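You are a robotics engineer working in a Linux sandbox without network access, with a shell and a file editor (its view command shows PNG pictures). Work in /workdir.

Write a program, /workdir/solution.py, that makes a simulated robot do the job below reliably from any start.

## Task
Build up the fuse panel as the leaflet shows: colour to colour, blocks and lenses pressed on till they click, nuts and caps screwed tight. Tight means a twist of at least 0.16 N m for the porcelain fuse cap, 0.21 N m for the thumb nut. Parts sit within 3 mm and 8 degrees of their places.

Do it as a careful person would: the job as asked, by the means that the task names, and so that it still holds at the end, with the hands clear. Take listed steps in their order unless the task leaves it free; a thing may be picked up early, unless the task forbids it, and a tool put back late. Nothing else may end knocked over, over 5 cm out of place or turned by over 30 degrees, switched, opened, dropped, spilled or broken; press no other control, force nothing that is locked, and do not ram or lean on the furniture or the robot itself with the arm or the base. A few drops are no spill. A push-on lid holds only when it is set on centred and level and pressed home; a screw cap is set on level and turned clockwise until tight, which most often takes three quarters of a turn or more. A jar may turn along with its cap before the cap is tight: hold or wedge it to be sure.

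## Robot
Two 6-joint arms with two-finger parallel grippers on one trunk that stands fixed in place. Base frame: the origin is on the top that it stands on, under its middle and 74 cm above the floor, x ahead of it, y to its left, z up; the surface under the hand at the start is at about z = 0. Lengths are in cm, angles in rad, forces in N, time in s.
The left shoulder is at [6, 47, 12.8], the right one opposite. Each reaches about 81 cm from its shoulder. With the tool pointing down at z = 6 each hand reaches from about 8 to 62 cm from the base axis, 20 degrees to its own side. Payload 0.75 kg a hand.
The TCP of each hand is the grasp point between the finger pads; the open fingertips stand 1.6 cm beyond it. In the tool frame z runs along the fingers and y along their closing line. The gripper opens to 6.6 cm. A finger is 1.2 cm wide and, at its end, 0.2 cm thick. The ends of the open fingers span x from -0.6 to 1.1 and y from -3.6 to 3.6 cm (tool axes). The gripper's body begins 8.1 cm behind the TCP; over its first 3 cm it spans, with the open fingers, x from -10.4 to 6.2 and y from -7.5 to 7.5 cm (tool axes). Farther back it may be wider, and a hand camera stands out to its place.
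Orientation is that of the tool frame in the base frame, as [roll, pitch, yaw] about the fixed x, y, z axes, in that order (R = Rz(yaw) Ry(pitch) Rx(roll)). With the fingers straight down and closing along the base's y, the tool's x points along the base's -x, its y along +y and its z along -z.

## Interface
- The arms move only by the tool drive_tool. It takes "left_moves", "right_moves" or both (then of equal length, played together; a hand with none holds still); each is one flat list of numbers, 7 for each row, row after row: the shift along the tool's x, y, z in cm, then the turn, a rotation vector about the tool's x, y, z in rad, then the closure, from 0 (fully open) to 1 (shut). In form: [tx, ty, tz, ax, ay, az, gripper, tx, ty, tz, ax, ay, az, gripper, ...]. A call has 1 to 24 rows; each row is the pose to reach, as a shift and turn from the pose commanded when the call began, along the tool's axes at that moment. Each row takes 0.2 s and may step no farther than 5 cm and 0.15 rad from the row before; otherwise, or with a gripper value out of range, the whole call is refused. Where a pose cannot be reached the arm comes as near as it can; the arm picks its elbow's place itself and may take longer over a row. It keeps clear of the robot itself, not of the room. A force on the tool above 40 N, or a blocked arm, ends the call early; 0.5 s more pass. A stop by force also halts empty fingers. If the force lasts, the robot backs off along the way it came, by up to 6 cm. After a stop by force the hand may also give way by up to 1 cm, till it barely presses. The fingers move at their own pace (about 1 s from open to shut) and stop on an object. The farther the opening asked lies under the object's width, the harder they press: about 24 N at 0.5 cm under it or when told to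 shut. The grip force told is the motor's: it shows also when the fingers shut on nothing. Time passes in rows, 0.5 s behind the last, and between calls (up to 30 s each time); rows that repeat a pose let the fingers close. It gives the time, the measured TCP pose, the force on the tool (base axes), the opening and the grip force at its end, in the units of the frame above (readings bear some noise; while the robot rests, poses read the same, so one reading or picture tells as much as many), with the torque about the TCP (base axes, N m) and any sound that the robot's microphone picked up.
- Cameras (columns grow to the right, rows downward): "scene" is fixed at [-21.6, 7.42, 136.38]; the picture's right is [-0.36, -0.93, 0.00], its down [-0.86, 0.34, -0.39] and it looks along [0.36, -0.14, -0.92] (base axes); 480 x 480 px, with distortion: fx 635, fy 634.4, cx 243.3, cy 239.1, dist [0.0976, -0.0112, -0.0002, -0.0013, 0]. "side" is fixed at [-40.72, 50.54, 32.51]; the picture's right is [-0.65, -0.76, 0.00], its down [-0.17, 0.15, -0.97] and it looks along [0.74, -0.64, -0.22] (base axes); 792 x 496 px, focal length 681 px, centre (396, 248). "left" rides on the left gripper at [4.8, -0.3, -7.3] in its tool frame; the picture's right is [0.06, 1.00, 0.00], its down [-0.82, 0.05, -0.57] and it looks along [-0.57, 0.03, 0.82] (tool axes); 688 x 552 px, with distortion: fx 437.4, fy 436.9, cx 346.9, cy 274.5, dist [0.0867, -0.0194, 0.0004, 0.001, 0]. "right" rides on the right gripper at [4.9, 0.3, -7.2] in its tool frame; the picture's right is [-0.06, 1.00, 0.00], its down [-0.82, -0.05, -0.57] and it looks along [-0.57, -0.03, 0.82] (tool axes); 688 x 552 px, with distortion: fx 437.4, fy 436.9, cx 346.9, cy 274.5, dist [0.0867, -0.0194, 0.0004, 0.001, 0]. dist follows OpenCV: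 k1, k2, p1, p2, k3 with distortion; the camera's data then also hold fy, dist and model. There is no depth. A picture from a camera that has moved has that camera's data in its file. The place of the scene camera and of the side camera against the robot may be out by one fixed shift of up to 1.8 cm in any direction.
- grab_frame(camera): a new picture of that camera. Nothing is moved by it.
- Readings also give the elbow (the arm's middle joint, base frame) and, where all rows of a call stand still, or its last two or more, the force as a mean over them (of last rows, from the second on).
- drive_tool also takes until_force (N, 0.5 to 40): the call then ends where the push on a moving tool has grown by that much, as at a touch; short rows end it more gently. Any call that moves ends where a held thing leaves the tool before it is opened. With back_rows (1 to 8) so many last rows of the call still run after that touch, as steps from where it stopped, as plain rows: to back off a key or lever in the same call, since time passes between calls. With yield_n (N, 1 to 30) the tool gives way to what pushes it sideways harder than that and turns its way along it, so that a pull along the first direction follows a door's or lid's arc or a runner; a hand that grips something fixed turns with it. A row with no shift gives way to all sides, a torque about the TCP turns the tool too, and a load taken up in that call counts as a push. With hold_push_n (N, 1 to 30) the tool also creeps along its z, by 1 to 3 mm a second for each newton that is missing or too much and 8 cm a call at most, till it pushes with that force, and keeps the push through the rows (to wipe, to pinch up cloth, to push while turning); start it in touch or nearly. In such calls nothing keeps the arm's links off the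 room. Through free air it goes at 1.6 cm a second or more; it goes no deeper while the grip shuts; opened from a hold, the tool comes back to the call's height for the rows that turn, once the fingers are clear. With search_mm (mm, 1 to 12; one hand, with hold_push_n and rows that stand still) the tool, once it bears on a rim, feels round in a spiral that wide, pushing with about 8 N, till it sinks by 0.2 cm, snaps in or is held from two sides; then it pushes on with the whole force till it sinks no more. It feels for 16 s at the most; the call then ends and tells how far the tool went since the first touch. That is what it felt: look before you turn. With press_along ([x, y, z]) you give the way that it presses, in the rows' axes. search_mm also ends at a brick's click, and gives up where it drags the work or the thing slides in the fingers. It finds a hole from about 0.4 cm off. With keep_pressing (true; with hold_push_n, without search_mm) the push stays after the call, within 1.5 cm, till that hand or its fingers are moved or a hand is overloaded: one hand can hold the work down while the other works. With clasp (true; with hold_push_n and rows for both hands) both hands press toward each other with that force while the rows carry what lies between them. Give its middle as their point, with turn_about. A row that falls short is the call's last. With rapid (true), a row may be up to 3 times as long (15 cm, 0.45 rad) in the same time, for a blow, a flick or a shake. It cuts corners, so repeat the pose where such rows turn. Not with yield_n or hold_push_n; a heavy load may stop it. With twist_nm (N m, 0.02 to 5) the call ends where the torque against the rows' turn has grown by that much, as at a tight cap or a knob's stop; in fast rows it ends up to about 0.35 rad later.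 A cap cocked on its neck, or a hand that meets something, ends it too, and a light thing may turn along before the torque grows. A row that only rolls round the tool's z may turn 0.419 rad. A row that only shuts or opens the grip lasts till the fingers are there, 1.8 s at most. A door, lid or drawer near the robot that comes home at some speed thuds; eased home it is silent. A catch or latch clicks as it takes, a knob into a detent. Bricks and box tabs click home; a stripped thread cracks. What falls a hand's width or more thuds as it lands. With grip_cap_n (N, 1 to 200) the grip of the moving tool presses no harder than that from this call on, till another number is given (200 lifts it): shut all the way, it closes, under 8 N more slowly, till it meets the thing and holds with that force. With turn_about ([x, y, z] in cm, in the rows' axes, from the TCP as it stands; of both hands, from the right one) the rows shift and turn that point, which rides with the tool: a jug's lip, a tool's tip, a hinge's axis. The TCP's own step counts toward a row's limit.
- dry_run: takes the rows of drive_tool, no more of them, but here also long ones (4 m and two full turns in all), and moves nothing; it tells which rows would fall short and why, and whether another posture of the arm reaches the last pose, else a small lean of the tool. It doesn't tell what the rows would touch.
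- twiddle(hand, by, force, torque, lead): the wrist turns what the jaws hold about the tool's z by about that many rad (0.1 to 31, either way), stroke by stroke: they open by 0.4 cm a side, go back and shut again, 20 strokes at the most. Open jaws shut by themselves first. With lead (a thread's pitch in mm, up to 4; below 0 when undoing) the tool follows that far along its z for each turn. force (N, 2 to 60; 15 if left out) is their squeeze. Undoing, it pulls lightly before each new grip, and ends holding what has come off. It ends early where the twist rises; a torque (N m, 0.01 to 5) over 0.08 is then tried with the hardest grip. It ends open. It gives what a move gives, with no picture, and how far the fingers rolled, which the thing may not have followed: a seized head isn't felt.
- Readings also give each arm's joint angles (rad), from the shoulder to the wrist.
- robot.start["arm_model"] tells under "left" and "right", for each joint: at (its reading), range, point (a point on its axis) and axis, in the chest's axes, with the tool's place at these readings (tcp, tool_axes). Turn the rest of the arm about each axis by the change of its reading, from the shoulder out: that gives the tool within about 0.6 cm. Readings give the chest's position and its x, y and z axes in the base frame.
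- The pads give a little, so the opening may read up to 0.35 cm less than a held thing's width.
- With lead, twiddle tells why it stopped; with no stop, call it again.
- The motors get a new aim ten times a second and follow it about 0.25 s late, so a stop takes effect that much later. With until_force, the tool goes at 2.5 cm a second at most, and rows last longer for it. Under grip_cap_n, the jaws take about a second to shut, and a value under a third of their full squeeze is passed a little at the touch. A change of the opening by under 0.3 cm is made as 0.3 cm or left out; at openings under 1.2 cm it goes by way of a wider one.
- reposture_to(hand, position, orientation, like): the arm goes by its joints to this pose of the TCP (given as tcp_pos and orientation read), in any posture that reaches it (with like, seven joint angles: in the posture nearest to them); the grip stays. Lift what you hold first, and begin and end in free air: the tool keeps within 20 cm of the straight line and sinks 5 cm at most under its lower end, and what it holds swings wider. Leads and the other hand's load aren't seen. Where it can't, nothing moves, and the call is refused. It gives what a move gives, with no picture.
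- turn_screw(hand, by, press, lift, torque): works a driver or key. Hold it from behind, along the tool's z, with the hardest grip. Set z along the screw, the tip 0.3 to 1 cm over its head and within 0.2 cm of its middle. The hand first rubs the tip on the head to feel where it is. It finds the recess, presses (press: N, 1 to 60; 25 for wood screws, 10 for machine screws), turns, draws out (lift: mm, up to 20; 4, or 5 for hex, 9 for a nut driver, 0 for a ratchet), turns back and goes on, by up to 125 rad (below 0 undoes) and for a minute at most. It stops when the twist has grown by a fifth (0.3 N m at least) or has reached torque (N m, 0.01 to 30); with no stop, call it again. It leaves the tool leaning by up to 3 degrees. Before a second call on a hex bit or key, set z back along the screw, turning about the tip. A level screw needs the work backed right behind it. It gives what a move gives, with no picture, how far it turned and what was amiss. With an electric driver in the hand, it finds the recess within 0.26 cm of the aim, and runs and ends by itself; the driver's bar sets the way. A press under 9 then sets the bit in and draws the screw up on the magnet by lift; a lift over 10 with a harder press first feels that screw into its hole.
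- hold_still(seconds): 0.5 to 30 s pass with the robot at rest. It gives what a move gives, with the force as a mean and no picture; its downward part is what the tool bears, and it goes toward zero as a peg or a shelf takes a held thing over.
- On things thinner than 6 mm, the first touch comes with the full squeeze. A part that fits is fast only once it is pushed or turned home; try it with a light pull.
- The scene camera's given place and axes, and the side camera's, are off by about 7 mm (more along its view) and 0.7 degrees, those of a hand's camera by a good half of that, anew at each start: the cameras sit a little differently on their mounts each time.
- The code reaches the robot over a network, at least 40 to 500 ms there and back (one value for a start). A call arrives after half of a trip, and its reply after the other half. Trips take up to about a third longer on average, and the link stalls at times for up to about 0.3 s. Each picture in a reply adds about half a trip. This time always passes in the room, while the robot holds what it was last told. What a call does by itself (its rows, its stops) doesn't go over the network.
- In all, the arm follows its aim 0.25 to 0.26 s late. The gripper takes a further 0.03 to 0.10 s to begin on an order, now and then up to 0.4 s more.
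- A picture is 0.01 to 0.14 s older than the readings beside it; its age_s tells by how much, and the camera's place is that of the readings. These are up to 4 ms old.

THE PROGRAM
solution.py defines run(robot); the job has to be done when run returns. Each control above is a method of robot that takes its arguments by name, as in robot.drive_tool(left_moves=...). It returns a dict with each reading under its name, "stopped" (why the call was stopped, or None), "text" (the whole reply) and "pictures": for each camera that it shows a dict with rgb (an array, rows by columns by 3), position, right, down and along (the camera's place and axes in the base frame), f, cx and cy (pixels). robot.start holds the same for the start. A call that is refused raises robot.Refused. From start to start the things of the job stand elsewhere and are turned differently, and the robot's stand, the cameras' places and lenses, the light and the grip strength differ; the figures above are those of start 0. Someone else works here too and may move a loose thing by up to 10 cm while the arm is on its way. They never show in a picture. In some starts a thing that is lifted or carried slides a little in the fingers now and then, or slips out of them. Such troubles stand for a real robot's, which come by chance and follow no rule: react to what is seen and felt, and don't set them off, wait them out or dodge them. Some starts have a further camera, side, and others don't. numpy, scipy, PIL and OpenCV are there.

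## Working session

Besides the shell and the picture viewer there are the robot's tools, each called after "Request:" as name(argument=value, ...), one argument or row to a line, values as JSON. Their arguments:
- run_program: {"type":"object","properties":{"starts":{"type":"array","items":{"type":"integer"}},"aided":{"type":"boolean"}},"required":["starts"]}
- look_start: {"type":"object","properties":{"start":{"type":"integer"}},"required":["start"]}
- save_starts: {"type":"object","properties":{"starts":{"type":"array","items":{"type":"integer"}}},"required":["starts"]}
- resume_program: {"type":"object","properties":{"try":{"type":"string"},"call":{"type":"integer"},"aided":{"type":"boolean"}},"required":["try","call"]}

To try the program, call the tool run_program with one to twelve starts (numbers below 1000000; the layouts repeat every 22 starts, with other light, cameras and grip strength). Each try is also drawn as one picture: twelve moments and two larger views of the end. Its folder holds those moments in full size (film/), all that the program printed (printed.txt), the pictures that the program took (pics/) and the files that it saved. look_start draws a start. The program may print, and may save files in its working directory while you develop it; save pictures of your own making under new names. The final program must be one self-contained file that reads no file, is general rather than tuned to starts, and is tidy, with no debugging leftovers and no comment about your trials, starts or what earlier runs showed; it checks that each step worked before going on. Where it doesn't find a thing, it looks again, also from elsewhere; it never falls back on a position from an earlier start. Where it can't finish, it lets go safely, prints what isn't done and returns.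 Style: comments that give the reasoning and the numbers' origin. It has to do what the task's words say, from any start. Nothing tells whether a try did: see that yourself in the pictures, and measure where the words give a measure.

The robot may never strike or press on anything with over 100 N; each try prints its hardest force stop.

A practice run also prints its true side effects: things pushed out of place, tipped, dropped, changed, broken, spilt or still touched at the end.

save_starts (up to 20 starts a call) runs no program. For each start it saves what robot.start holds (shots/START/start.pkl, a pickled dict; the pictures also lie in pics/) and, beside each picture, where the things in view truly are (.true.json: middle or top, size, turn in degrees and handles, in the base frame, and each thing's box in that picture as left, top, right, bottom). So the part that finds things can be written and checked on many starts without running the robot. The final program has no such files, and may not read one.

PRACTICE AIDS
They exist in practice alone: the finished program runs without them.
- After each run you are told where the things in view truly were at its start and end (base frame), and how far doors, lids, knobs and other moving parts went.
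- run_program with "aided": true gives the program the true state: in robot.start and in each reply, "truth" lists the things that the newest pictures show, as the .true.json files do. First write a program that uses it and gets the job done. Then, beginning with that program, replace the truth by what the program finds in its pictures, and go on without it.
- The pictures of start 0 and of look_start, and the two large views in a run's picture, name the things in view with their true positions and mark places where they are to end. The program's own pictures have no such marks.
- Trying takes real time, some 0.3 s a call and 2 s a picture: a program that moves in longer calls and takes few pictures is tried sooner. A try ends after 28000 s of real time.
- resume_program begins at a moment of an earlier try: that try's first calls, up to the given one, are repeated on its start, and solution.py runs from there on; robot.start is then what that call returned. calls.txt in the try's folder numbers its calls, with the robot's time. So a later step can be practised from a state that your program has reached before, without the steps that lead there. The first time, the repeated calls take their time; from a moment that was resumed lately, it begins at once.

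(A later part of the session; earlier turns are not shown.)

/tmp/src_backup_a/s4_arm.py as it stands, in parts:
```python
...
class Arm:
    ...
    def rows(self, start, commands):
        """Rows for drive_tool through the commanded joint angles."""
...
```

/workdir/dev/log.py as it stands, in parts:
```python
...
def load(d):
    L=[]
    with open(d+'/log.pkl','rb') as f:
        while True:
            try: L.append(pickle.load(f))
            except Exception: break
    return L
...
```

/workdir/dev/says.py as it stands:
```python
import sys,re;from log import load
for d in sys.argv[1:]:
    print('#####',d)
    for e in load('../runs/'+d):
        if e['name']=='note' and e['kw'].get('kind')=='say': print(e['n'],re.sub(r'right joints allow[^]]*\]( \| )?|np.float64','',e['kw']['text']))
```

```bash
cd /workdir/dev; for s in 11 3 16; do python3 says.py 028_start$s 2>&1 | grep -E "#####|DROP|RECOVERED|DONE (cov|nut|lens|cap)|FAILED|TROUBLE|stray|salvage|lies" | grep -v staged\ \\[ | sed 's/array//g' | cut -c1-200; done
```

```text
##### 028_start11
521 DROP cover grey above from [-0.04  0.11  8.29] w 0.00 [(([0. , 0.4, 5.9]), 5)]
537 TROUBLE the panel is nowhere to be seen ['run', 'build', 'take_stock', 'find_panel']
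546 RECOVERED held cover after 25
552 DROP cover grey over from [-0.28  0.37  9.96] w 0.00 [(([-0.1,  0.8,  6. ]), 11)]
568 TROUBLE the panel is nowhere to be seen ['run', 'build', 'take_stock', 'find_panel']
579 RECOVERED held cover after 27
591 DONE cover [(([0.1, 0.2, 4.9]), 0)] None
605 DROP nut brass over from [-8.35 -2.01  9.43] w 0.00 [(([-7.2, -3.6,  5.9]), 135), (([22.6,  8.8,  0.8]), 0)]
624  lies [(([-7.1, -3.6,  5.9]), 135), (([22.6,  8.8,  0.8]), 0)]
631  salvage nut
647  stray ('brass nut', ([-7.13, -4.11,  5.44]), ([-0., -0.,  1.]), '0.69') truth ([(([-7.37, -3.97]), 135, [4.0, 7.8])], [27.3, -14.7], -89.0)
654 TROUBLE the brass nut is stuck on the panel ['build', 'take_stock', 'salvage', 'set_aside']
657  lies [(([-7. , -3.5,  5.9]), 134), (([22.7,  8.5,  0.8]), 0)]
664  salvage nut
680  stray ('brass nut', ([-7.02, -4.14,  5.53]), ([0., 0., 1.]), '0.62') truth ([(([-7.14, -3.95]), 134, [4.0, 7.9])], [27.0, -14.8], -88.0)
698 RECOVERED held nut after 93
823 DONE nut [(([-1.2, 16.1,  1.3]), 90), (([-10.7,  -3.8,   5.1]), 0)] None
873 DROP nut brass above from [11.34 -4.    7.1 ] w 0.00 [(([18.8,  2.7,  0.8]), 0), (([-10.7,  -3.8,   5.2]), 0)]
890  lies [(([18.8,  2.7,  0.8]), 0), (([-10.7,  -3.8,   5.2]), 0)]
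904 RECOVERED held nut after 31
998 DONE nut [(([10.9, -4.2,  5.2]), 0), (([-10.8,  -3.8,   5.1]), 0)] None
1013 DROP lens orange over from [-8.37 -6.48  9.69] w 0.00 [(([ -1.8, -15.2,   1. ]), 0), (([22.8, 13. ,  1.1]), 0), (([-7.9, -6.2,  5.4]), 0)]
1031  lies [(([ -1.7, -15.2,   1.1]), 0), (([22.9, 12.9,  1.1]), 0), (([-7.8, -6.2,  5.5]), 0)]
1047 RECOVERED held lens after 34
1065 DONE lens [(([ -1.8, -15.2,   1. ]), 0), (([-6.4, -3.9,  5.5]), 0), (([-7.9, -6.2,  5.5]), 0)] None
1092 DROP lens orange table from [ -1.75 -15.65   7.53] w 0.00 [(([  7.7, -19.2,   1. ]), 180), (([-6.4, -3.9,  5.5]), 0), (([-7.9, -6.2,  5.5]), 0)]
1098  lies [(([  7.7, -19.2,   1.1]), 180), (([-6.4, -3.9,  5.5]), 0), (([-7.9, -6.2,  5.5]), 0)]
1104  salvage lens
1119  stray ('orange lens', ([-7.8 , -6.58,  5.6 ]), ([-0.,  0.,  1.]), '0.66') truth ([(([-6.45, -4.28]), 0, [4.5, 6.6]), (([-7.84, -6.63]), 0, [4.4, 6.5])], [27.0, -14.8], -88.0)
1140 RECOVERED held lens after 48
1156 DONE lens [(([  7.8, -19.2,   1.1]), 180), (([-6.4, -3.9,  5.5]), 0), (([ 0.1, -4. ,  5.5]), 0)] None
1258 TROUBLE no orange lens is to be had ['run', 'build', 'fetch', 'choose']
1262  lies [(([ -1. , -19.2,   1. ]), 90), (([-6.4, -3.9,  5.5]), 0), (([ 0.1, -4. ,  5.5]), 0)]
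1268  salvage lens
1283  stray None truth ([(([-6.45, -4.28]), 0, [4.5, 6.6]), (([ 0.05, -4.2 ]), 0, [4.5, 6.6])], [27.0, -14.8], -88.0)
1362 DROP lens orange over from [ 3.65 -1.89  9.97] w 0.00 [(([ 5.3, -8. ,  1.2]), 0), (([-6.3, -3.9,  5.5]), 0), (([ 0.2, -4. ,  5.5]), 0)]
1368  lies [(([ 5.3, -8.1,  1.1]), 0), (([-6.4, -3.9,  5.5]), 0), (([ 0.1, -4.1,  5.5]), 0)]
1398 RECOVERED held lens after 36
1415 DONE lens [(([ 6.6, -4.1,  5.5]), 0), (([-6.4, -3.9,  5.5]), 0), (([ 0.1, -4. ,  5.5]), 0)] None
1455 DROP cap white above from [-6.03  2.11  6.23] w 0.00 [(([-6.2,  3.4,  6.9]), 0)]
1475  lies [(([-6.2,  3.3,  6.9]), 0)]
1489 TROUBLE a part slipped out of the right hand ['turn_hand', 'follow', 'drive']
1497 TROUBLE the right arm was stopped: stopped in row 6 (right hand): the arm was blocked (hand on something outside); the commanded pose is now the measured one ['slide', 'follow', 'drive']
1503  lies [(([-10.9,   2.3,   6.4]), 90)]
1513  salvage cap
1546 RECOVERED held cap after 91
1557 TROUBLE the white cap does not go into its place ['build', 'staged', 'install', 'insert']
1569  lies [(([-11.7,   2.2,   6.4]), 90)]
1578  salvage cap
1597 TROUBLE the white cap does not go into its place ['build', 'staged', 'install', 'insert']
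1597 FAILED Job(kind='cap', colour='white', place=(-6.5, 3.0)) [(([-11.8,   2.3,   6.4]), 90)]
1617 TROUBLE a part slipped out of the right hand ['staged', 'travel', 'follow', 'drive']
1626  lies [(([-11.8,   2.2,   6.4]), 90)]
1724 DONE cap [(([-11.8,   2.2,   6.4]), 90)] None
1776 DROP cap white above from [6.02 2.17 9.06] w 0.00 [(([-11.8,   2.2,   6.4]), 90)]
1792  lies [(([-11.8,   2.2,   6.4]), 90)]
1858 DONE cap [(([-11.8,   2.3,   6.4]), 90)] RECOVERED in place after 82
##### 028_start3
504 DROP cover grey above from [0.57 0.37 8.73] w 0.00 [(([0.6, 0.4, 6. ]), 11)]
522 TROUBLE the panel is nowhere to be seen ['run', 'build', 'take_stock', 'find_panel']
530 RECOVERED held cover after 26
537 DROP cover grey above from [0.29 0.31 7.2 ] w 0.00 [(([0.3, 0.4, 6. ]), 11)]
553 TROUBLE the panel is nowhere to be seen ['run', 'build', 'take_stock', 'find_panel']
562 RECOVERED held cover after 25
573 DONE cover [(([-0.1,  0. ,  4.9]), 0)] None
586 DROP nut brass over from [-10.39  -0.41   9.84] w 0.00 [(([29.8, 22.3,  0.9]), 0), (([-17.4,   0.3,   0.8]), 0)]
592  lies [(([29.8, 22.3,  0.8]), 0), (([-17.4,   0.2,   0.8]), 0)]
607 RECOVERED held nut after 21
724 DONE nut [(([30.1, 22.2,  0.8]), 0), (([-10.7,  -4.1,   5.1]), 0)] None
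739 DROP nut brass over from [14.06 -2.35  9.81] w 0.00 [(([35.8,  4.9,  0.6]), 180), (([-10.7,  -4.1,   5.1]), 0)]
753  lies [(([35.8,  4.8,  0.8]), 180), (([-10.7,  -4.1,   5.2]), 0)]
848 RECOVERED held nut after 109
941 DONE nut [(([10.8, -4.3,  5.2]), 0), (([-10.8,  -4.1,   5.1]), 0)] None
957 DROP lens orange above from [-6.08 -3.54  8.71] w 0.00 [(([20.2, 10.5,  1.1]), 0), (([19.3, 31.9,  1. ]), 0), (([-3.3, -4.6,  5.4]), 90)]
976  lies [(([20.2, 10.5,  1.1]), 0), (([19.4, 31.9,  1.1]), 0), (([-3.3, -4.7,  5.4]), 90)]
982  salvage lens
997  stray ('orange lens', ([-3.19, -4.81,  5.76]), ([-0.84,  0.54, -0.  ]), '0.75') truth ([(([-3.34, -4.72]), 90, [4.0, 6.9])], [15.9, -12.4], -92.0)
1016 RECOVERED held lens after 59
1036 DONE lens [(([-6.5, -4.1,  5.4]), 0), (([19.4, 31.9,  1.1]), 0), (([-2.6, 16.5,  1. ]), 90)] None
1053 DROP lens orange above from [-0.14 -3.92  7.27] w 0.00 [(([-6.5, -4.1,  5.5]), 0), (([ 0. , -4.2,  5.6]), 0), (([-2.6, 16.4,  1. ]), 90)]
1069  lies [(([-6.5, -4.2,  5.5]), 0), (([ 0.1, -4.2,  5.6]), 0), (([-2.6, 16.4,  1. ]), 90)]
1085 DONE lens [(([-6.5, -4.1,  5.4]), 0), (([ 0. , -4.2,  5.4]), 0), (([-2.6, 16.5,  1. ]), 90)] RECOVERED in place after 32
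1116 DROP lens orange over from [ 7.56 -5.92  9.8 ] w 0.00 [(([-6.5, -4.1,  5.4]), 0), (([ 0. , -4.2,  5.4]), 0), (([ 6.1, -6.1,  5.4]), 0)]
1132  lies [(([-6.4, -4.1,  5.5]), 0), (([ 0.1, -4.2,  5.5]), 0), (([ 6.1, -6.1,  5.5]), 0)]
1138  salvage lens
1153  stray ('orange lens', ([ 6.09, -5.94,  5.58]), ([-0.,  0.,  1.]), '0.78') truth ([(([-6.46, -4.23]), 0, [4.5, 6.6]), (([ 0.05, -4.2 ]), 0, [4.5, 6.6]), (([ 6.11, -5.99]), 0, [4.4, 6.5])], [15.9,
1172 RECOVERED held lens after 56
1184 DONE lens [(([-6.5, -4.1,  5.4]), 0), (([ 0. , -4.2,  5.5]), 0), (([ 6.5, -4.3,  5.5]), 0)] None
1229 DROP cap white table from [-7.61 16.59  7.63] w 0.00 [(([-3.2, 17.8,  2.1]), 90)]
1245  lies [(([-3.2, 17.8,  2.1]), 90)]
1283 RECOVERED held cap after 54
1338 DONE cap [(([-6.4,  3. ,  6.1]), 0)] None
1370 TROUBLE a part slipped out of the right hand ['staged', 'travel', 'follow', 'drive']
1385  lies [(([-6.3,  3. ,  6.1]), 0)]
1473 DONE cap [(([-6.5,  3. ,  6.1]), 0)] None
1528 DROP cap white above from [6.47 3.06 7.75] w 0.00 [(([-6.4,  3.1,  6. ]), 0)]
1544  lies [(([-6.4,  3. ,  6.1]), 0)]
1557 TROUBLE a part slipped out of the right hand ['turn_hand', 'follow', 'drive']
1568 TROUBLE the cap is not on its thread ['fasten', 'screw', 'regrip']
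1574  lies [(([-6.3,  3. ,  6.1]), 0)]
1580  salvage cap
1637 TROUBLE no white cap is to be had ['run', 'build', 'fetch', 'choose']
1641  lies [(([-6.3,  3. ,  6.1]), 0)]
1647  salvage cap
1686 RECOVERED held cap after 158
1697 TROUBLE the white cap does not go into its place ['build', 'staged', 'install', 'insert']
1697 FAILED Job(kind='cap', colour='white', place=(6.5, 3.0)) [(([-6.4,  3.1,  6.1]), 0)]
##### 028_start16
463 DROP cover grey above from [ 0.46 -0.04  7.28] w 0.00 [(([1.1, 0.5, 6.1]), 11)]
479 TROUBLE the panel is nowhere to be seen ['run', 'build', 'take_stock', 'find_panel']
489 RECOVERED held cover after 26
496 DROP cover grey above from [-0.56 -0.38  8.44] w 0.00 [(([0.1, 0.1, 6.1]), 11)]
512 TROUBLE the panel is nowhere to be seen ['run', 'build', 'take_stock', 'find_panel']
522 RECOVERED held cover after 26
536 DONE cover [(([0.7, 0.3, 4.9]), 0)] None
543 TROUBLE a part slipped out of the right hand ['slide', 'follow', 'drive']
549  lies [(([ 21.7, -10. ,   0.8]), 0), (([ 22.5, -15.5,   0.8]), 0)]
571 DROP nut brass above from [-11.02  -4.33   7.5 ] w 0.00 [(([-20.2,  -6.3,   0.7]), 0), (([ 22.5, -15.4,   0.7]), 0)]
577  lies [(([-20.2,  -6.3,   0.8]), 0), (([ 22.4, -15.6,   0.8]), 0)]
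593 RECOVERED held nut after 22
690 DONE nut [(([-20.3,  -6.2,   0.8]), 0), (([-10.2,  -4. ,   5.1]), 0)] None
705 DROP nut brass above from [10.56 -4.44  7.19] w 0.00 [(([ 8.2, -5.7,  5.1]), 180), (([-10.2,  -4. ,   5. ]), 0)]
721  lies [(([ 8.2, -5.8,  5.2]), 180), (([-10.2,  -4. ,   5.2]), 0)]
727  salvage nut
742  stray ('brass nut', ([ 7.52, -6.15,  4.65]), ([0., 0., 1.]), '0.77') truth ([(([ 7.61, -6.07]), 180, [4.4, 5.9]), (([-10.83,  -4.29]), 0, [4.4, 5.9])], [15.5, -19.0], -1.0)
809 RECOVERED held nut after 104
908 DONE nut [(([11.4, -3.8,  5.2]), 0), (([-10.2,  -4. ,   5. ]), 0)] None
926 DROP lens orange over from [-3.37 -5.46  9.82] w 0.00 [(([ 29.7, -13.7,   1.2]), 0), (([-3.3, -6.1,  5.4]), 0), (([ -1.1, -13.4,   1. ]), 0)]
942  lies [(([ 29.7, -13.7,   1.1]), 0), (([-3.3, -6.1,  5.5]), 0), (([ -1.1, -13.3,   1.1]), 0)]
948  salvage lens
963  stray ('orange lens', ([-4.01, -6.23,  5.64]), ([-0.07, -1.  ,  0.  ]), '0.70') truth ([(([-3.89, -6.37]), 0, [4.4, 6.5]), (([ -1.66, -13.63]), 0, [0.0, 2.1])], [15.5, -19.0], -1.0)
983 RECOVERED held lens after 57
999 DONE lens [(([ 29.7, -13.6,   1. ]), 0), (([-5.9, -3.9,  5.5]), 0), (([ -1.1, -13.3,   1.1]), 0)] None
1015 DROP lens orange table from [ 28.89 -13.96   6.05] w 0.00 [(([32.1, -7.6,  0.9]), 180), (([-5.9, -3.9,  5.5]), 0), (([ -1.1, -13.3,   1.1]), 0)]
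1022  lies [(([32.1, -7.8,  1.1]), 180), (([-5.8, -4. ,  5.5]), 0), (([ -1.1, -13.4,   1.1]), 0)]
1053 RECOVERED held lens after 38
1068 DONE lens [(([32.1, -7.6,  1. ]), 180), (([-5.8, -3.9,  5.4]), 0), (([ 0.7, -3.8,  5.4]), 0)] None
1142 DROP lens orange above from [ 6.74 -4.5   6.84] w 0.00 [(([-1.4, -9.1,  0.9]), 90), (([-5.8, -3.9,  5.4]), 0), (([ 0.7, -3.8,  5.4]), 0)]
1159  lies [(([-1.5, -9.1,  1. ]), 90), (([-5.8, -4. ,  5.5]), 0), (([ 0.7, -3.9,  5.5]), 0)]
1165  salvage lens
1180  stray ('orange lens', ([-2.14, -9.42,  0.96]), ([-0., -0.,  1.]), '0.79') truth ([(([-2.04, -9.44]), 90, [-0.2, 2.3]), (([-6.43, -4.31]), 0, [4.5, 6.6]), (([ 0.07, -4.2 ]), 0, [4.5, 6.6])], [15.
1220 RECOVERED held lens after 78
1233 DONE lens [(([ 7.2, -3.8,  5.5]), 0), (([-5.8, -4. ,  5.4]), 0), (([ 0.7, -3.8,  5.4]), 0)] None
1273 DROP cap white above from [-7.23  2.76  7.25] w 0.00 [(([ 1.5, 16.8,  2. ]), 90)]
1290  lies [(([ 1.5, 16.8,  2.1]), 90)]
1304 TROUBLE a part slipped out of the right hand ['turn_hand', 'follow', 'drive']
1317 TROUBLE the cap is not on its thread ['fasten', 'screw', 'regrip']
1323  lies [(([ 5. , 18.9,  2.1]), 90)]
1329  salvage cap
1362 RECOVERED held cap after 89
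1373 TROUBLE the white cap does not go into its place ['build', 'staged', 'install', 'insert']
1385  lies [(([ 5. , 18.9,  2.1]), 90)]
1391  salvage cap
1410 TROUBLE the white cap does not go into its place ['build', 'staged', 'install', 'insert']
1410 FAILED Job(kind='cap', colour='white', place=(-6.5, 3.0)) [(([ 5.1, 18.9,  2. ]), 90)]
1436 DROP cap white above from [0.39 2.84 5.83] w 0.00 [(([ 5. , 18.9,  2. ]), 90)]
1452  lies [(([ 5. , 18.9,  2.1]), 90)]
1464 TROUBLE a part slipped out of the right hand ['turn_hand', 'follow', 'drive']
1562 TROUBLE the cap does not get tight ['build', 'fasten', 'screw']
1568  lies [(([ 3.7, 19.9,  2.1]), 90)]
1744 TROUBLE the cap does not get tight ['build', 'fasten', 'screw']
1750  lies [(([ 3.6, 19.9,  2.1]), 90)]
1969 TROUBLE the cap does not get tight ['build', 'fasten', 'screw']
1971 FAILED Job(kind='cap', colour='white', place=(0.0, 3.0)) [(([ 3.7, 20. ,  2. ]), 90)]
```

View /workdir/runs/028_start11/film.png

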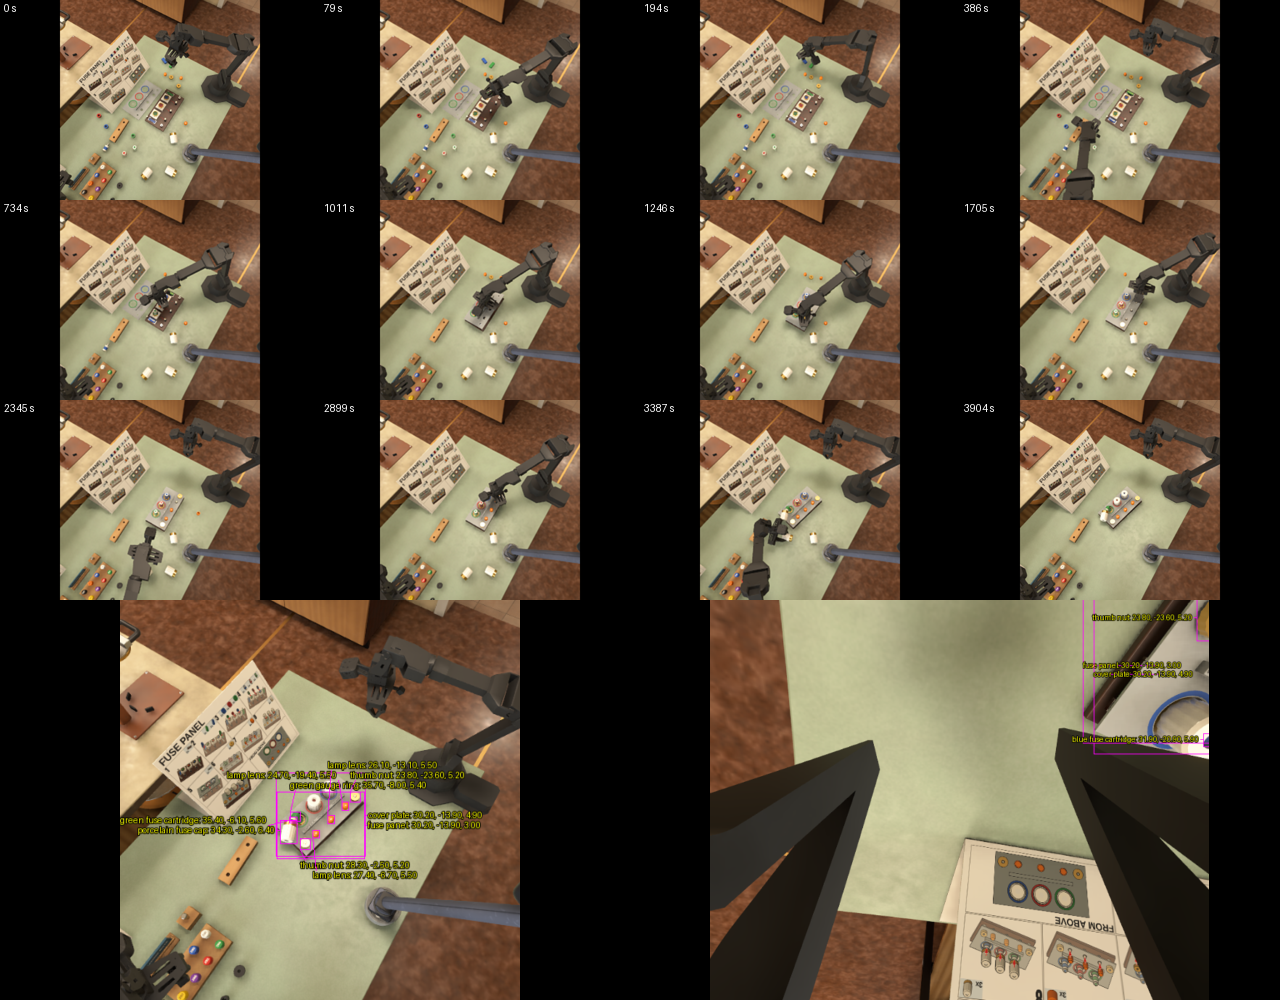

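```bash
cd /workdir/dev; f(){ python3 says.py $1 2>&1 | awk -v a=$2 -v b=$3 '$1>=a && $1<=b' | sed 's/array//g' | cut -c1-250; echo; }; f 028_start11 1475 1500; f 028_start3 1544 1570; f 028_start16 1290 1318;  f 028_start16 1452 1490; f 028_start11 1792 1815
```

```text
1475  lies [(([-6.2,  3.3,  6.9]), 0)]
1478  seated cap [0.08 0.07 0.97] tilt 1.2 q 0.77 False truth ([(([-0.  , -0.07]), 0, [4.0, 9.8])], [27.0, -14.8], -88.0)
1481  seated cap [-0.01  0.03  0.98] tilt 0.8 q 0.79 False truth ([(([-0.  , -0.07]), 0, [4.0, 9.8])], [27.0, -14.8], -88.0)
1484  seated cap [0.02 0.01 0.98] tilt 0.4 q 0.76 False truth ([(([-0.  , -0.07]), 0, [4.0, 9.8])], [27.0, -14.8], -88.0)
1484  take_again cap
1486    slide 0.50 {'until_force': 14} tips [-6.03  2.91  8.81] tilt 0.2 q6 2.581 F [-0.5, 1.2, 1.1] tw -0.000 w 5.50/0 
1487    slide 0.25 {'until_force': 14} tips [-6.25  3.    7.83] tilt 0.2 q6 2.569 F [0.4, 0.4, 0.8] tw 0.000 w 5.50/0 
1487    settle 0.12 3.00  tips [-6.25  3.    7.83] tilt 0.2 q6 2.569 F [0.4, 0.4, 0.8] tw 0.000 w 5.50/0 
1488    set_opening 0.00  tips [-6.22  3.02  7.82] tilt 0.2 q6 2.569 F [0.1, 0.1, 1.6] tw -0.010 w 4.08/32 
1489 TROUBLE a part slipped out of the right hand ['turn_hand', 'follow', 'drive']
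1491    stroke part [-8.46  0.7   2.57] tilt 3.2 q6 2.864 F [-2.3, -0.7, 4.5] tw 0.013 w 0.00/25  [(([-0.05,  0.01]), 0, [4.0, 9.8])]
1497 TROUBLE the right arm was stopped: stopped in row 6 (right hand): the arm was blocked (hand on something outside); the commanded pose is now the measured one ['slide', 'follow', 'drive']
1499  empty_hands

1544  lies [(([-6.4,  3. ,  6.1]), 0)]
1546  seated cap [-0.02  0.01  0.96] tilt 1.4 q 0.81 False truth ([], [15.9, -12.3], -91.0)
1548  seated cap [0.07 0.02 1.  ] tilt 0.8 q 0.77 False truth ([], [15.9, -12.3], -91.0)
1550  seated cap [0.07 0.09 0.98] tilt 0.8 q 0.78 False truth ([], [15.9, -12.3], -91.0)
1550  take_again cap
1552    slide 0.50 {'until_force': 14} tips [6.25 3.33 8.81] tilt 0.2 q6 0.929 F [-0.3, 1.6, -0.4] tw -0.058 w 5.86/0 
1553    slide 0.25 {'until_force': 14} tips [6.62 3.33 7.49] tilt 0.4 q6 0.927 F [-1.3, -2.3, -1.6] tw -0.031 w 5.86/0 
1554    settle 0.12 3.00  tips [6.4  3.32 7.51] tilt 0.3 q6 0.922 F [0.1, 1.5, 0.1] tw 0.039 w 5.86/0 
1555    set_opening 0.00  tips [6.47 3.33 7.52] tilt 0.2 q6 0.922 F [0.1, 2.0, 1.6] tw 0.051 w 4.10/31 
1557 TROUBLE a part slipped out of the right hand ['turn_hand', 'follow', 'drive']
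1560    stroke part [3.84 1.75 2.34] tilt 4.3 q6 0.967 F [-1.0, -1.5, 3.0] tw -0.117 w 0.00/23 STOP 4 torque grew by the amount asked []
1561    tighten False 0.00 0.13 part [3.84 1.74 2.34] tilt 4.3 q6 0.970 F [1.1, 1.7, 0.6] tw 0.130 w 0.00/24 
1568 TROUBLE the cap is not on its thread ['fasten', 'screw', 'regrip']
1570  empty_hands

1290  lies [(([ 1.5, 16.8,  2.1]), 90)]
1292  seated cap [-0.06 -0.02  0.95] tilt 0.6 q 0.75 False truth ([], [15.5, -19.0], -1.0)
1294  seated cap [-0.09 -0.01  1.01] tilt 0.6 q 0.76 False truth ([], [15.5, -19.0], -1.0)
1296  seated cap [-0.1  -0.1   0.99] tilt 1.4 q 0.74 False truth ([], [15.5, -19.0], -1.0)
1296  take_again cap
1298    slide 0.50 {'until_force': 14} tips [-6.25  2.92  8.86] tilt 0.5 q6 1.950 F [0.0, 0.5, 0.1] tw 0.055 w 5.81/0 
1299    slide 0.25 {'until_force': 14} tips [-6.28  2.97  7.73] tilt 0.4 q6 1.950 F [-0.6, 1.0, 0.7] tw 0.048 w 5.81/0 
1301    settle 0.12 3.00  tips [-6.2   2.82  7.74] tilt 0.5 q6 1.962 F [-1.0, -1.5, -1.3] tw -0.039 w 5.81/0 
1302    set_opening 0.00  tips [-6.28  2.77  7.75] tilt 0.7 q6 1.960 F [-0.7, -1.5, 0.9] tw -0.025 w 4.07/28 
1304 TROUBLE a part slipped out of the right hand ['turn_hand', 'follow', 'drive']
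1308    stroke part [-7.44  4.71  0.64] tilt 3.3 q6 2.838 F [0.6, 0.3, 5.6] tw -0.033 w 0.00/21  []
1317 TROUBLE the cap is not on its thread ['fasten', 'screw', 'regrip']

1452  lies [(([ 5. , 18.9,  2.1]), 90)]
1454  seated cap [0.09 0.15 1.15] tilt 2.2 q 0.63 False truth ([], [15.8, -21.8], 11.0)
1456  seated cap [0.19 0.13 1.11] tilt 2.8 q 0.75 False truth ([], [15.8, -21.8], 11.0)
1458  seated cap [-0.02  0.08  1.1 ] tilt 1.4 q 0.75 False truth ([], [15.8, -21.8], 11.0)
1458  take_again cap
1460    slide 0.50 {'until_force': 14} tips [0.45 3.18 8.97] tilt 0.2 q6 0.688 F [1.8, 3.1, 0.9] tw 0.036 w 5.85/0 
1461    slide 0.25 {'until_force': 14} tips [0.41 3.15 7.75] tilt 0.2 q6 0.688 F [0.3, 2.2, 0.8] tw 0.046 w 5.85/0 
1461    settle 0.12 3.00  tips [0.41 3.15 7.75] tilt 0.2 q6 0.688 F [0.3, 2.2, 0.8] tw 0.046 w 5.85/0 
1462    set_opening 0.00  tips [0.36 3.12 7.75] tilt 0.2 q6 0.689 F [1.9, 1.6, 3.3] tw 0.013 w 4.03/28 
1464 TROUBLE a part slipped out of the right hand ['turn_hand', 'follow', 'drive']
1469    stroke part [-1.42  5.59  0.87] tilt 1.0 q6 2.875 F [1.4, 8.2, 4.4] tw 0.310 w 0.00/20  []
1478    hold tips [0.18 2.1  6.97] tilt 1.3 q6 -2.827 F [3.6, -1.9, 0.8] tw -0.052 w 4.00/28 
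1479    stroke tips [0.21 2.08 6.97] tilt 1.3 q6 -2.723 F [0.1, 0.1, 3.1] tw -0.099 w 4.00/28 STOP 4 torque grew by the amount asked []
1480    tighten False 0.00 0.05 tips [0.22 2.08 6.97] tilt 1.3 q6 -2.707 F [-0.1, -1.2, -0.3] tw 0.047 w 4.00/28 
1487    hold tips [0.36 2.29 6.94] tilt 0.7 q6 -2.841 F [4.2, -3.0, 4.5] tw 0.020 w 4.00/28 

1792  lies [(([-11.8,   2.2,   6.4]), 90)]
1794  seated cap [0.05 0.13 1.16] tilt 3.0 q 0.83 False truth ([], [30.1, -14.0], -102.0)
1796  seated cap [0.1  0.04 1.18] tilt 2.8 q 0.82 False truth ([], [30.1, -14.0], -102.0)
1798  seated cap [0.01 0.21 1.14] tilt 3.9 q 0.74 False truth ([], [30.1, -14.0], -102.0)
1798  take_again cap
1800    slide 0.50 {'until_force': 14} tips [6.24 3.1  9.02] tilt 0.3 q6 -0.014 F [-0.4, -1.0, 0.2] tw -0.009 w 5.95/0 
1801    slide 0.25 {'until_force': 14} tips [6.32 3.18 7.91] tilt 0.3 q6 -0.019 F [-0.2, -2.3, -1.1] tw 0.031 w 5.95/0 
1801    settle 0.12 3.00  tips [6.32 3.18 7.91] tilt 0.3 q6 -0.019 F [-0.2, -2.3, -1.1] tw 0.031 w 5.95/0 
1802    set_opening 0.00  tips [6.28 3.11 7.92] tilt 0.5 q6 -0.019 F [-1.6, -1.1, -0.5] tw -0.020 w 4.13/33 
1812    stroke part [6.39 2.95 3.58] tilt 0.6 q6 2.805 F [-0.6, -0.6, 3.5] tw 0.010 w 4.08/31  []
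```

```bash
cd /workdir/dev; cat > k11.py <<'E'
from log import load
import os,numpy as np,re
np.set_printoptions(precision=2,suppress=True)
for d in sorted(os.listdir('../runs')):
    if d[:3] not in('014','015','016','017','018','019','021','028'): continue
    try: L=load('../runs/'+d)
    except Exception: continue
    M=[e for e in L if e['name']=='drive_tool'];job=''
    tag={}
    for e in L:
        if e['name']=='note' and e['kw'].get('kind')=='say' and '@@ job' in e['kw']['text']: job=e['kw']['text'][8:14]
        tag[e['n']]=job
    for i,e in enumerate(M):
        r=e['r']
        if r.get('stopped') and 'left the tool' in r['stopped'] and tag[e['n']][1:4] in('nut','cap'):
            k=e['kw'];rows=np.reshape(k.get('right_moves',k.get('left_moves')),(-1,7))
            print(d,e['n'],tag[e['n']],{a:b for a,b in k.items() if a in('hold_push_n','twist_nm')},len(rows),'rz %.2f'%rows[-1,5],r['stopped'][:18],'w',M[i-1]['r']['right_width'],r['right_width'],M[i+1]['r']['right_width'],'tq',r['right_torque'],'F',r['right_force'],'q6',M[i-1]['r']['right_joint angles'][-1],r['right_joint angles'][-1])
E
python3 k11.py
```

```text
018_start81 1081 'cap', {} 5 rz -0.01 stopped in row 5 ( w 5.59 5.59 5.59 tq [0.03, -0.01, -0.01] F [0.3, -0.2, 0.0] q6 -0.113 -0.113
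018_start85 620 'nut', {} 13 rz -0.47 stopped in row 13  w 2.72 0.0 0.0 tq [0.01, 0.06, -0.01] F [1.3, 0.5, 1.4] q6 0.059 -0.187
028_start11 1489 'cap', {'hold_push_n': 3} 20 rz -1.39 stopped in row 18  w 4.08 0.0 0.0 tq [-0.05, 0.08, 0.04] F [-2.5, -1.3, -0.7] q6 2.569 1.438
028_start11 1617 'cap', {} 20 rz -1.53 stopped in row 6 ( w 3.98 0.0 0.0 tq [0.01, -0.08, 0.06] F [-2.8, -9.1, -3.0] q6 -0.033 -0.159
028_start16 543 'nut', {} 5 rz -0.01 stopped in row 5 ( w 2.7 0.0 0.0 tq [-0.04, 0.03, 0.02] F [0.0, -0.1, -0.6] q6 -0.049 -0.044
028_start16 1304 'cap', {'hold_push_n': 3} 20 rz -1.41 stopped in row 15  w 3.96 0.0 0.0 tq [0.05, 0.01, 0.05] F [-0.1, 1.2, 0.4] q6 0.611 -0.323
028_start16 1464 'cap', {'hold_push_n': 3} 20 rz -1.41 stopped in row 11  w 3.59 0.0 0.0 tq [-0.06, -0.07, 0.1] F [-0.4, 1.7, 0.1] q6 -0.67 -1.311
028_start3 1370 'cap', {} 20 rz -1.53 stopped in row 5 ( w 4.06 0.0 0.0 tq [0.09, -0.04, -0.06] F [0.6, -0.4, -2.8] q6 0.093 0.028
028_start3 1557 'cap', {'hold_push_n': 3} 20 rz -1.43 stopped in row 9 ( w 3.02 0.0 0.0 tq [-0.06, 0.06, 0.05] F [0.0, -0.1, 0.3] q6 -0.449 -0.899
```

```bash
cd /workdir/dev; f(){ python3 says.py $1 2>&1 | awk -v a=$2 -v b=$3 '$1>=a && $1<=b' | sed 's/array//g' | cut -c1-200; echo; }; f 028_start11 1597 1640; f 028_start3 1338 1400; cat > k12.py <<'E'
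from log import load
import numpy as np
for d,n in (('028_start11',1617),('028_start3',1370)):
    for e in load('../runs/'+d):
        if n-4<=e['n']<=n and e['name']=='drive_tool':
            r=e['r'];rows=np.reshape(e['kw'].get('right_moves',e['kw'].get('left_moves')),(-1,7));print(e['n'],r['clock'],r['right_tcp_pos'],r['right_orientation'],r['right_force'],r['right_width'],r['stopped'] and r['stopped'][:60],r.get('heard'))
            if e['n']==n: print(rows[:8].round(2))
E
python3 k12.py
```

```text
1597    slide 0.30  part [-6.19  3.28  9.1 ] tilt 1.3 q6 -2.194 F [-2.1, -3.7, -1.9] tw 0.021 w 3.98/33 
1597 TROUBLE the white cap does not go into its place ['build', 'staged', 'install', 'insert']
1597 FAILED Job(kind='cap', colour='white', place=(-6.5, 3.0)) [(([-11.8,   2.3,   6.4]), 90)]
1601  refit [ 0.5  -0.02  5.41] [ 0.55 -0.03  0.68] 0.69 w 3.98
1606  inspect right white cap [19.75  4.68  3.61] 0.91 -> (([ 0.02,  0.03, -0.  ]), '0.91 up 1.0 top 0.0')
1606  empty_hands
1606 @@ job ('cap', 'white') call 1606 t 3312.4
1606  choose white cap cost 0.0 right tilt 0 None
1608  inspect right white cap [19.77  4.71  3.6 ] 0.91 -> (([-0.  , -0.02, -0.  ]), '0.91 up 1.0 top 0.0')
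1616  refit [ 0.42 -0.03  5.04] [-0.1  -0.16 -0.48] 0.69 w 3.98
1616  picked white cap True
1617 TROUBLE a part slipped out of the right hand ['staged', 'travel', 'follow', 'drive']
1618  search cap white [20.66  4.01]
1622  empty_hands
1626  lies [(([-11.8,   2.2,   6.4]), 90)]
1628  seated cap [-0.03 -0.04 -0.05] tilt 0.1 q 0.18 True truth ([], [30.1, -14.0], -102.0)
1630  seated cap [0.   0.04 0.07] tilt 0.4 q 0.21 True truth ([], [30.1, -14.0], -102.0)
1632  seated cap [-0.05  0.2   0.07] tilt 2.3 q 0.25 True truth ([], [30.1, -14.0], -102.0)
1632  choose white cap cost 4.7 left tilt 40 [20.   5.   3.6]
1636  choose white cap cost 4.7 left tilt 40 [20.   5.   3.6]
1638  choose white cap cost 4.7 left tilt 40 [20.   5.   3.6]
1640  inspect left white cap [26.36  6.69  2.07] 0.95 -> (([ 0.11,  0.08, -0.02]), '0.95 up 0.0 top 0.0')

1338  seated cap [0.1  0.02 0.08] tilt 1.2 q 0.81 True truth ([(([ 0.05, -0.01]), 0, [3.2, 9.0])], [15.9, -12.3], -91.0)
1338 DONE cap [(([-6.4,  3. ,  6.1]), 0)] None
1338 @@ job ('cap', 'white') call 1338 t 2667.1
1338  choose white cap cost 5.0 left tilt 35 [30.   0.   3.6]
1342  choose white cap cost 5.0 left tilt 35 [30.   0.   3.6]
1344  choose white cap cost 5.0 left tilt 35 [30.   0.   3.6]
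1346  inspect left white cap [25.95 19.53  2.07] 0.82 -> (([-0.13, -0.35,  0.14]), '0.97 up 0.0 top 0.0')
1352  refit [ 3.34 -0.01  2.7 ] [ 0.29 -0.12 -0.55] 0.73 w 4.10
1352  picked white cap True
1355  refit [ 3.29 -0.    2.54] [-0.41 -1.59 -1.56] 0.46 w 4.10
1360  inspect left white cap [30.03 -0.06  3.6 ] 0.82 -> (([ 0.04, -0.17,  0.06]), '0.71 up 1.0 top 0.0')
1360  choose white cap cost 0.0 right tilt 0 None
1363  inspect right white cap [30.07 -0.23  3.66] 0.71 -> (([-0.05, -0.12, -0.08]), '0.86 up 1.0 top 0.0')
1369  refit [0.32 0.03 5.26] [-0.76  0.56 -0.71] 0.59 w 4.06
1369  picked white cap True
1370 TROUBLE a part slipped out of the right hand ['staged', 'travel', 'follow', 'drive']
1371  search cap white [29.98 -0.72]
1382  empty_hands
1385  lies [(([-6.3,  3. ,  6.1]), 0)]
1387  seated cap [ 0.11  0.06 -0.23] tilt 1.3 q 0.24 True truth ([], [15.9, -12.3], -91.0)
1389  seated cap [-0.04  0.09  0.06] tilt 2.0 q 0.22 True truth ([], [15.9, -12.3], -91.0)
1391  seated cap [-0.01  0.    0.01] tilt 0.3 q 0.20 True truth ([], [15.9, -12.3], -91.0)
1391  choose white cap cost 5.3 left tilt 35 [10.   7.5  3.6]
1395  choose white cap cost 5.3 left tilt 35 [10.   7.5  3.6]
1397  choose white cap cost 5.3 left tilt 35 [10.   7.5  3.6]
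1399  inspect left white cap [15.99 27.76  2.08] 0.95 -> (([0.14, 0.15, 0.12]), '0.96 up 0.0 top 0.0')

1613 3324.0 [20.29, 4.91, 5.24] [3.119, -0.002, -1.815] [0.3, 1.1, 0.5] 6.0 None None
1614 3325.7 [20.31, 4.96, 5.23] [3.119, 0.002, -1.819] [0.6, 4.6, 3.8] 3.98 None None
1615 3327.4 [20.31, 4.65, 8.01] [3.122, -0.023, -1.817] [0.4, 1.0, -2.3] 3.98 None None
1617 3329.4 [21.39, 3.67, 16.02] [3.119, -0.024, -1.712] [-2.8, -9.1, -3.0] 0.0 stopped in row 6 (right hand): the held thing left the tool; None
[[-0.06  0.03 -1.72  0.   -0.   -0.    1.  ]
 [ 0.04  0.08 -4.8   0.   -0.   -0.    1.  ]
 [ 0.1   0.12 -7.13 -0.    0.01 -0.    1.  ]
 [ 0.84 -1.46 -8.05 -0.    0.01 -0.08  1.  ]
 [ 1.34 -2.75 -8.21  0.    0.   -0.18  1.  ]
 [ 1.98 -4.   -8.34  0.    0.   -0.27  1.  ]
 [ 2.68 -5.22 -8.46  0.    0.   -0.36  1.  ]
 [ 3.45 -6.41 -8.55  0.    0.   -0.45  1.  ]]
1366 2724.2 [30.33, -0.05, 5.61] [-3.128, 0.002, -2.131] [-0.8, -1.7, 0.1] 5.9 None None
1367 2725.9 [30.32, -0.12, 5.6] [-3.128, -0.002, -2.135] [-0.8, -0.2, 2.2] 4.06 None None
1368 2727.5 [30.35, -0.38, 8.19] [-3.119, -0.017, -2.136] [-0.5, -2.0, -2.9] 4.06 None None
1370 2729.2 [29.96, -0.87, 15.91] [-3.119, -0.037, -2.073] [0.6, -0.4, -2.8] 0.0 stopped in row 5 (right hand): the held thing left the tool; None
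[[-0.06 -0.03 -1.69 -0.   -0.    0.    1.  ]
 [ 0.04 -0.1  -4.7  -0.   -0.    0.    1.  ]
 [ 0.1  -0.14 -6.97  0.    0.01 -0.01  1.  ]
 [ 0.83  0.04 -8.12  0.    0.01 -0.08  1.  ]
 [ 1.31  0.31 -8.3   0.    0.   -0.17  1.  ]
 [ 1.89  0.48 -8.46  0.    0.   -0.26  1.  ]
 [ 2.49  0.73 -8.6   0.01  0.   -0.35  1.  ]
 [ 3.13  0.96 -8.72  0.01  0.   -0.44  1.  ]]
```

```bash
cd /workdir/dev; f(){ python3 says.py $1 2>&1 | awk -v a=$2 -v b=$3 '$1>=a && $1<=b' | sed 's/array//g' | cut -c1-260; echo; }; f 028_start16 1487 1700 | head -80; grep -n "crack" -r ../runs/028_start16/calls.txt | head
```

```text
1487    hold tips [0.36 2.29 6.94] tilt 0.7 q6 -2.841 F [4.2, -3.0, 4.5] tw 0.020 w 4.00/28 
1494    stroke tips [0.46 2.22 6.89] tilt 0.8 q6 2.819 F [3.1, -8.2, 14.3] tw 0.138 w 4.00/28  []
1501    hold tips [0.25 2.33 7.08] tilt 1.5 q6 -2.817 F [1.1, -6.5, 0.5] tw 0.025 w 4.00/28 
1502    stroke tips [0.34 2.34 7.09] tilt 1.6 q6 -2.737 F [0.1, 0.4, 3.3] tw -0.122 w 4.00/28 STOP 3 torque grew by the amount asked []
1503    tighten False 0.00 0.06 tips [0.35 2.34 7.09] tilt 1.7 q6 -2.726 F [-0.4, -1.3, 1.3] tw 0.056 w 4.00/28 
1510    hold tips [0.29 2.24 6.91] tilt 0.8 q6 -2.838 F [4.4, -1.8, 5.7] tw 0.053 w 4.00/28 
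1517    stroke tips [0.35 2.18 6.91] tilt 1.1 q6 2.824 F [3.4, -4.0, 7.2] tw 0.080 w 4.00/28  []
1526    hold tips [0.28 2.28 6.98] tilt 1.5 q6 -2.815 F [3.0, -4.3, 1.4] tw 0.028 w 4.00/28 
1527    stroke tips [0.32 2.26 6.99] tilt 1.8 q6 -2.625 F [0.4, 1.2, 1.9] tw -0.112 w 4.00/28 STOP 7 torque grew by the amount asked []
1528    tighten False 0.00 0.03 tips [0.32 2.26 6.99] tilt 1.8 q6 -2.613 F [0.8, 1.4, 0.5] tw 0.026 w 4.00/28 
1535    hold tips [0.2  2.22 6.98] tilt 1.1 q6 -2.834 F [3.1, -4.9, 0.1] tw 0.044 w 4.11/28 
1542    stroke tips [0.35 1.99 6.85] tilt 0.9 q6 2.819 F [3.1, -5.1, 5.3] tw 0.075 w 4.00/25  []
1548    hold tips [0.12 2.46 7.09] tilt 0.9 q6 -2.820 F [2.7, -0.8, 3.2] tw -0.052 w 4.07/28 
1549    stroke tips [0.21 2.42 7.07] tilt 1.1 q6 -2.737 F [-0.1, 0.6, 1.1] tw -0.043 w 4.03/27 STOP 4 torque grew by the amount asked []
1550    tighten False 0.00 0.05 tips [0.23 2.43 7.06] tilt 1.0 q6 -2.721 F [1.1, 0.0, 3.1] tw 0.054 w 4.03/27 
1555    hold tips [0.32 2.26 6.87] tilt 1.2 q6 -2.838 F [3.4, -2.4, 4.4] tw -0.006 w 4.00/28 
1556    stroke tips [0.35 2.24 6.87] tilt 1.4 q6 -2.768 F [0.4, 1.6, 0.7] tw -0.065 w 4.00/28 STOP 4 torque grew by the amount asked []
1557    tighten False 0.00 0.09 tips [0.35 2.24 6.87] tilt 1.3 q6 -2.765 F [0.3, -0.7, -0.3] tw 0.094 w 4.00/28 
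1562    hold tips [0.33 2.27 6.88] tilt 0.9 q6 -2.840 F [3.8, -4.4, 4.1] tw 0.034 w 4.00/28 
1562 TROUBLE the cap does not get tight ['build', 'fasten', 'screw']
1564  empty_hands
1568  lies [(([ 3.7, 19.9,  2.1]), 90)]
1570  seated cap [-0.02  0.06  0.06] tilt 2.0 q 0.75 True truth ([], [16.3, -22.6], 8.0)
1570  take_again cap
1572    slide 0.50 {'until_force': 14} tips [0.26 2.75 7.98] tilt 0.2 q6 2.503 F [3.1, 2.8, 1.2] tw 0.004 w 5.88/0 
1573    slide 0.25 {'until_force': 14} tips [0.07 2.48 6.68] tilt 0.7 q6 2.499 F [1.1, -1.3, -0.2] tw 0.058 w 5.88/0 
1574    settle 0.12 3.00  tips [0.02 2.74 6.67] tilt 0.1 q6 2.492 F [0.8, 1.5, -0.1] tw 0.056 w 5.88/0 
1575    set_opening 0.00  tips [0.02 2.73 6.67] tilt 0.1 q6 2.492 F [-0.8, -0.9, -0.7] tw -0.042 w 4.07/28 
1576    stroke part [-0.01  3.05  3.1 ] tilt 0.8 q6 2.831 F [-1.1, -0.9, 5.0] tw 0.107 w 4.07/28  []
1584    hold tips [-0.23  2.86  7.05] tilt 0.6 q6 -2.819 F [1.3, 1.2, 1.1] tw -0.016 w 4.11/28 
1585    stroke tips [-0.27  2.95  7.04] tilt 0.8 q6 -2.571 F [0.6, 0.0, 2.9] tw -0.121 w 4.11/28 STOP 7 torque grew by the amount asked []
1597    tighten False 0.10 0.09 0.08 0.03 0.08 0.05 0.10 0.05 0.11 0.07 0.12 0.06 0.06 tips [-0.31  2.98  7.05] tilt 0.7 q6 -2.295 F [-0.8, -2.9, 2.1] tw 0.058 w 4.11/27 
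1603    hold tips [-0.29  2.74  6.94] tilt 1.0 q6 -2.826 F [-0.9, -1.4, -0.7] tw 0.021 w 4.11/28 
1610    stroke tips [-0.16  2.61  6.93] tilt 1.1 q6 2.819 F [0.4, -2.7, 4.2] tw 0.096 w 4.11/28  []
1617    hold tips [-0.2   2.77  6.9 ] tilt 0.7 q6 -2.827 F [0.1, -0.1, 2.3] tw -0.076 w 4.07/27 
1624    stroke tips [-0.03  2.72  6.84] tilt 0.3 q6 2.819 F [-0.5, -2.0, 3.8] tw -0.017 w 4.07/28  []
1632    hold tips [-0.31  2.77  6.96] tilt 0.6 q6 -2.826 F [-0.1, 0.6, 0.0] tw -0.040 w 4.00/28 
1639    stroke tips [-0.06  2.65  6.95] tilt 0.5 q6 2.824 F [0.5, -3.2, 4.3] tw 0.086 w 4.00/27  []
1648    hold tips [-0.32  2.76  6.92] tilt 1.0 q6 -2.810 F [-0.6, -2.0, 0.8] tw 0.090 w 4.03/28 
1655    stroke tips [-0.2   2.59  6.9 ] tilt 0.9 q6 2.824 F [-0.5, -3.6, 9.3] tw 0.002 w 4.03/28  []
1662    hold tips [-0.22  2.82  6.91] tilt 0.6 q6 -2.831 F [1.4, 1.3, 0.9] tw 0.021 w 4.11/28 
1663    stroke tips [-0.21  3.04  6.92] tilt 0.9 q6 -2.576 F [0.6, 0.7, 1.1] tw -0.092 w 4.11/28 STOP 8 torque grew by the amount asked []
1675    tighten False 0.12 0.10 0.12 0.06 0.06 0.09 0.08 0.12 0.11 0.03 0.04 0.02 0.08 tips [-0.24  3.08  6.91] tilt 0.8 q6 -2.295 F [-0.5, -2.4, 0.4] tw 0.083 w 4.11/28 
1682    hold tips [-0.29  2.71  6.88] tilt 0.9 q6 -2.834 F [1.3, 1.1, -0.1] tw -0.004 w 4.07/29 
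1689    stroke tips [-0.2   2.6   6.85] tilt 0.6 q6 2.819 F [0.3, -1.6, 6.9] tw 0.101 w 4.07/27  []
1696    hold tips [-0.19  2.82  6.99] tilt 0.8 q6 -2.822 F [-0.7, -0.8, 0.0] tw 0.050 w 4.11/28 
```

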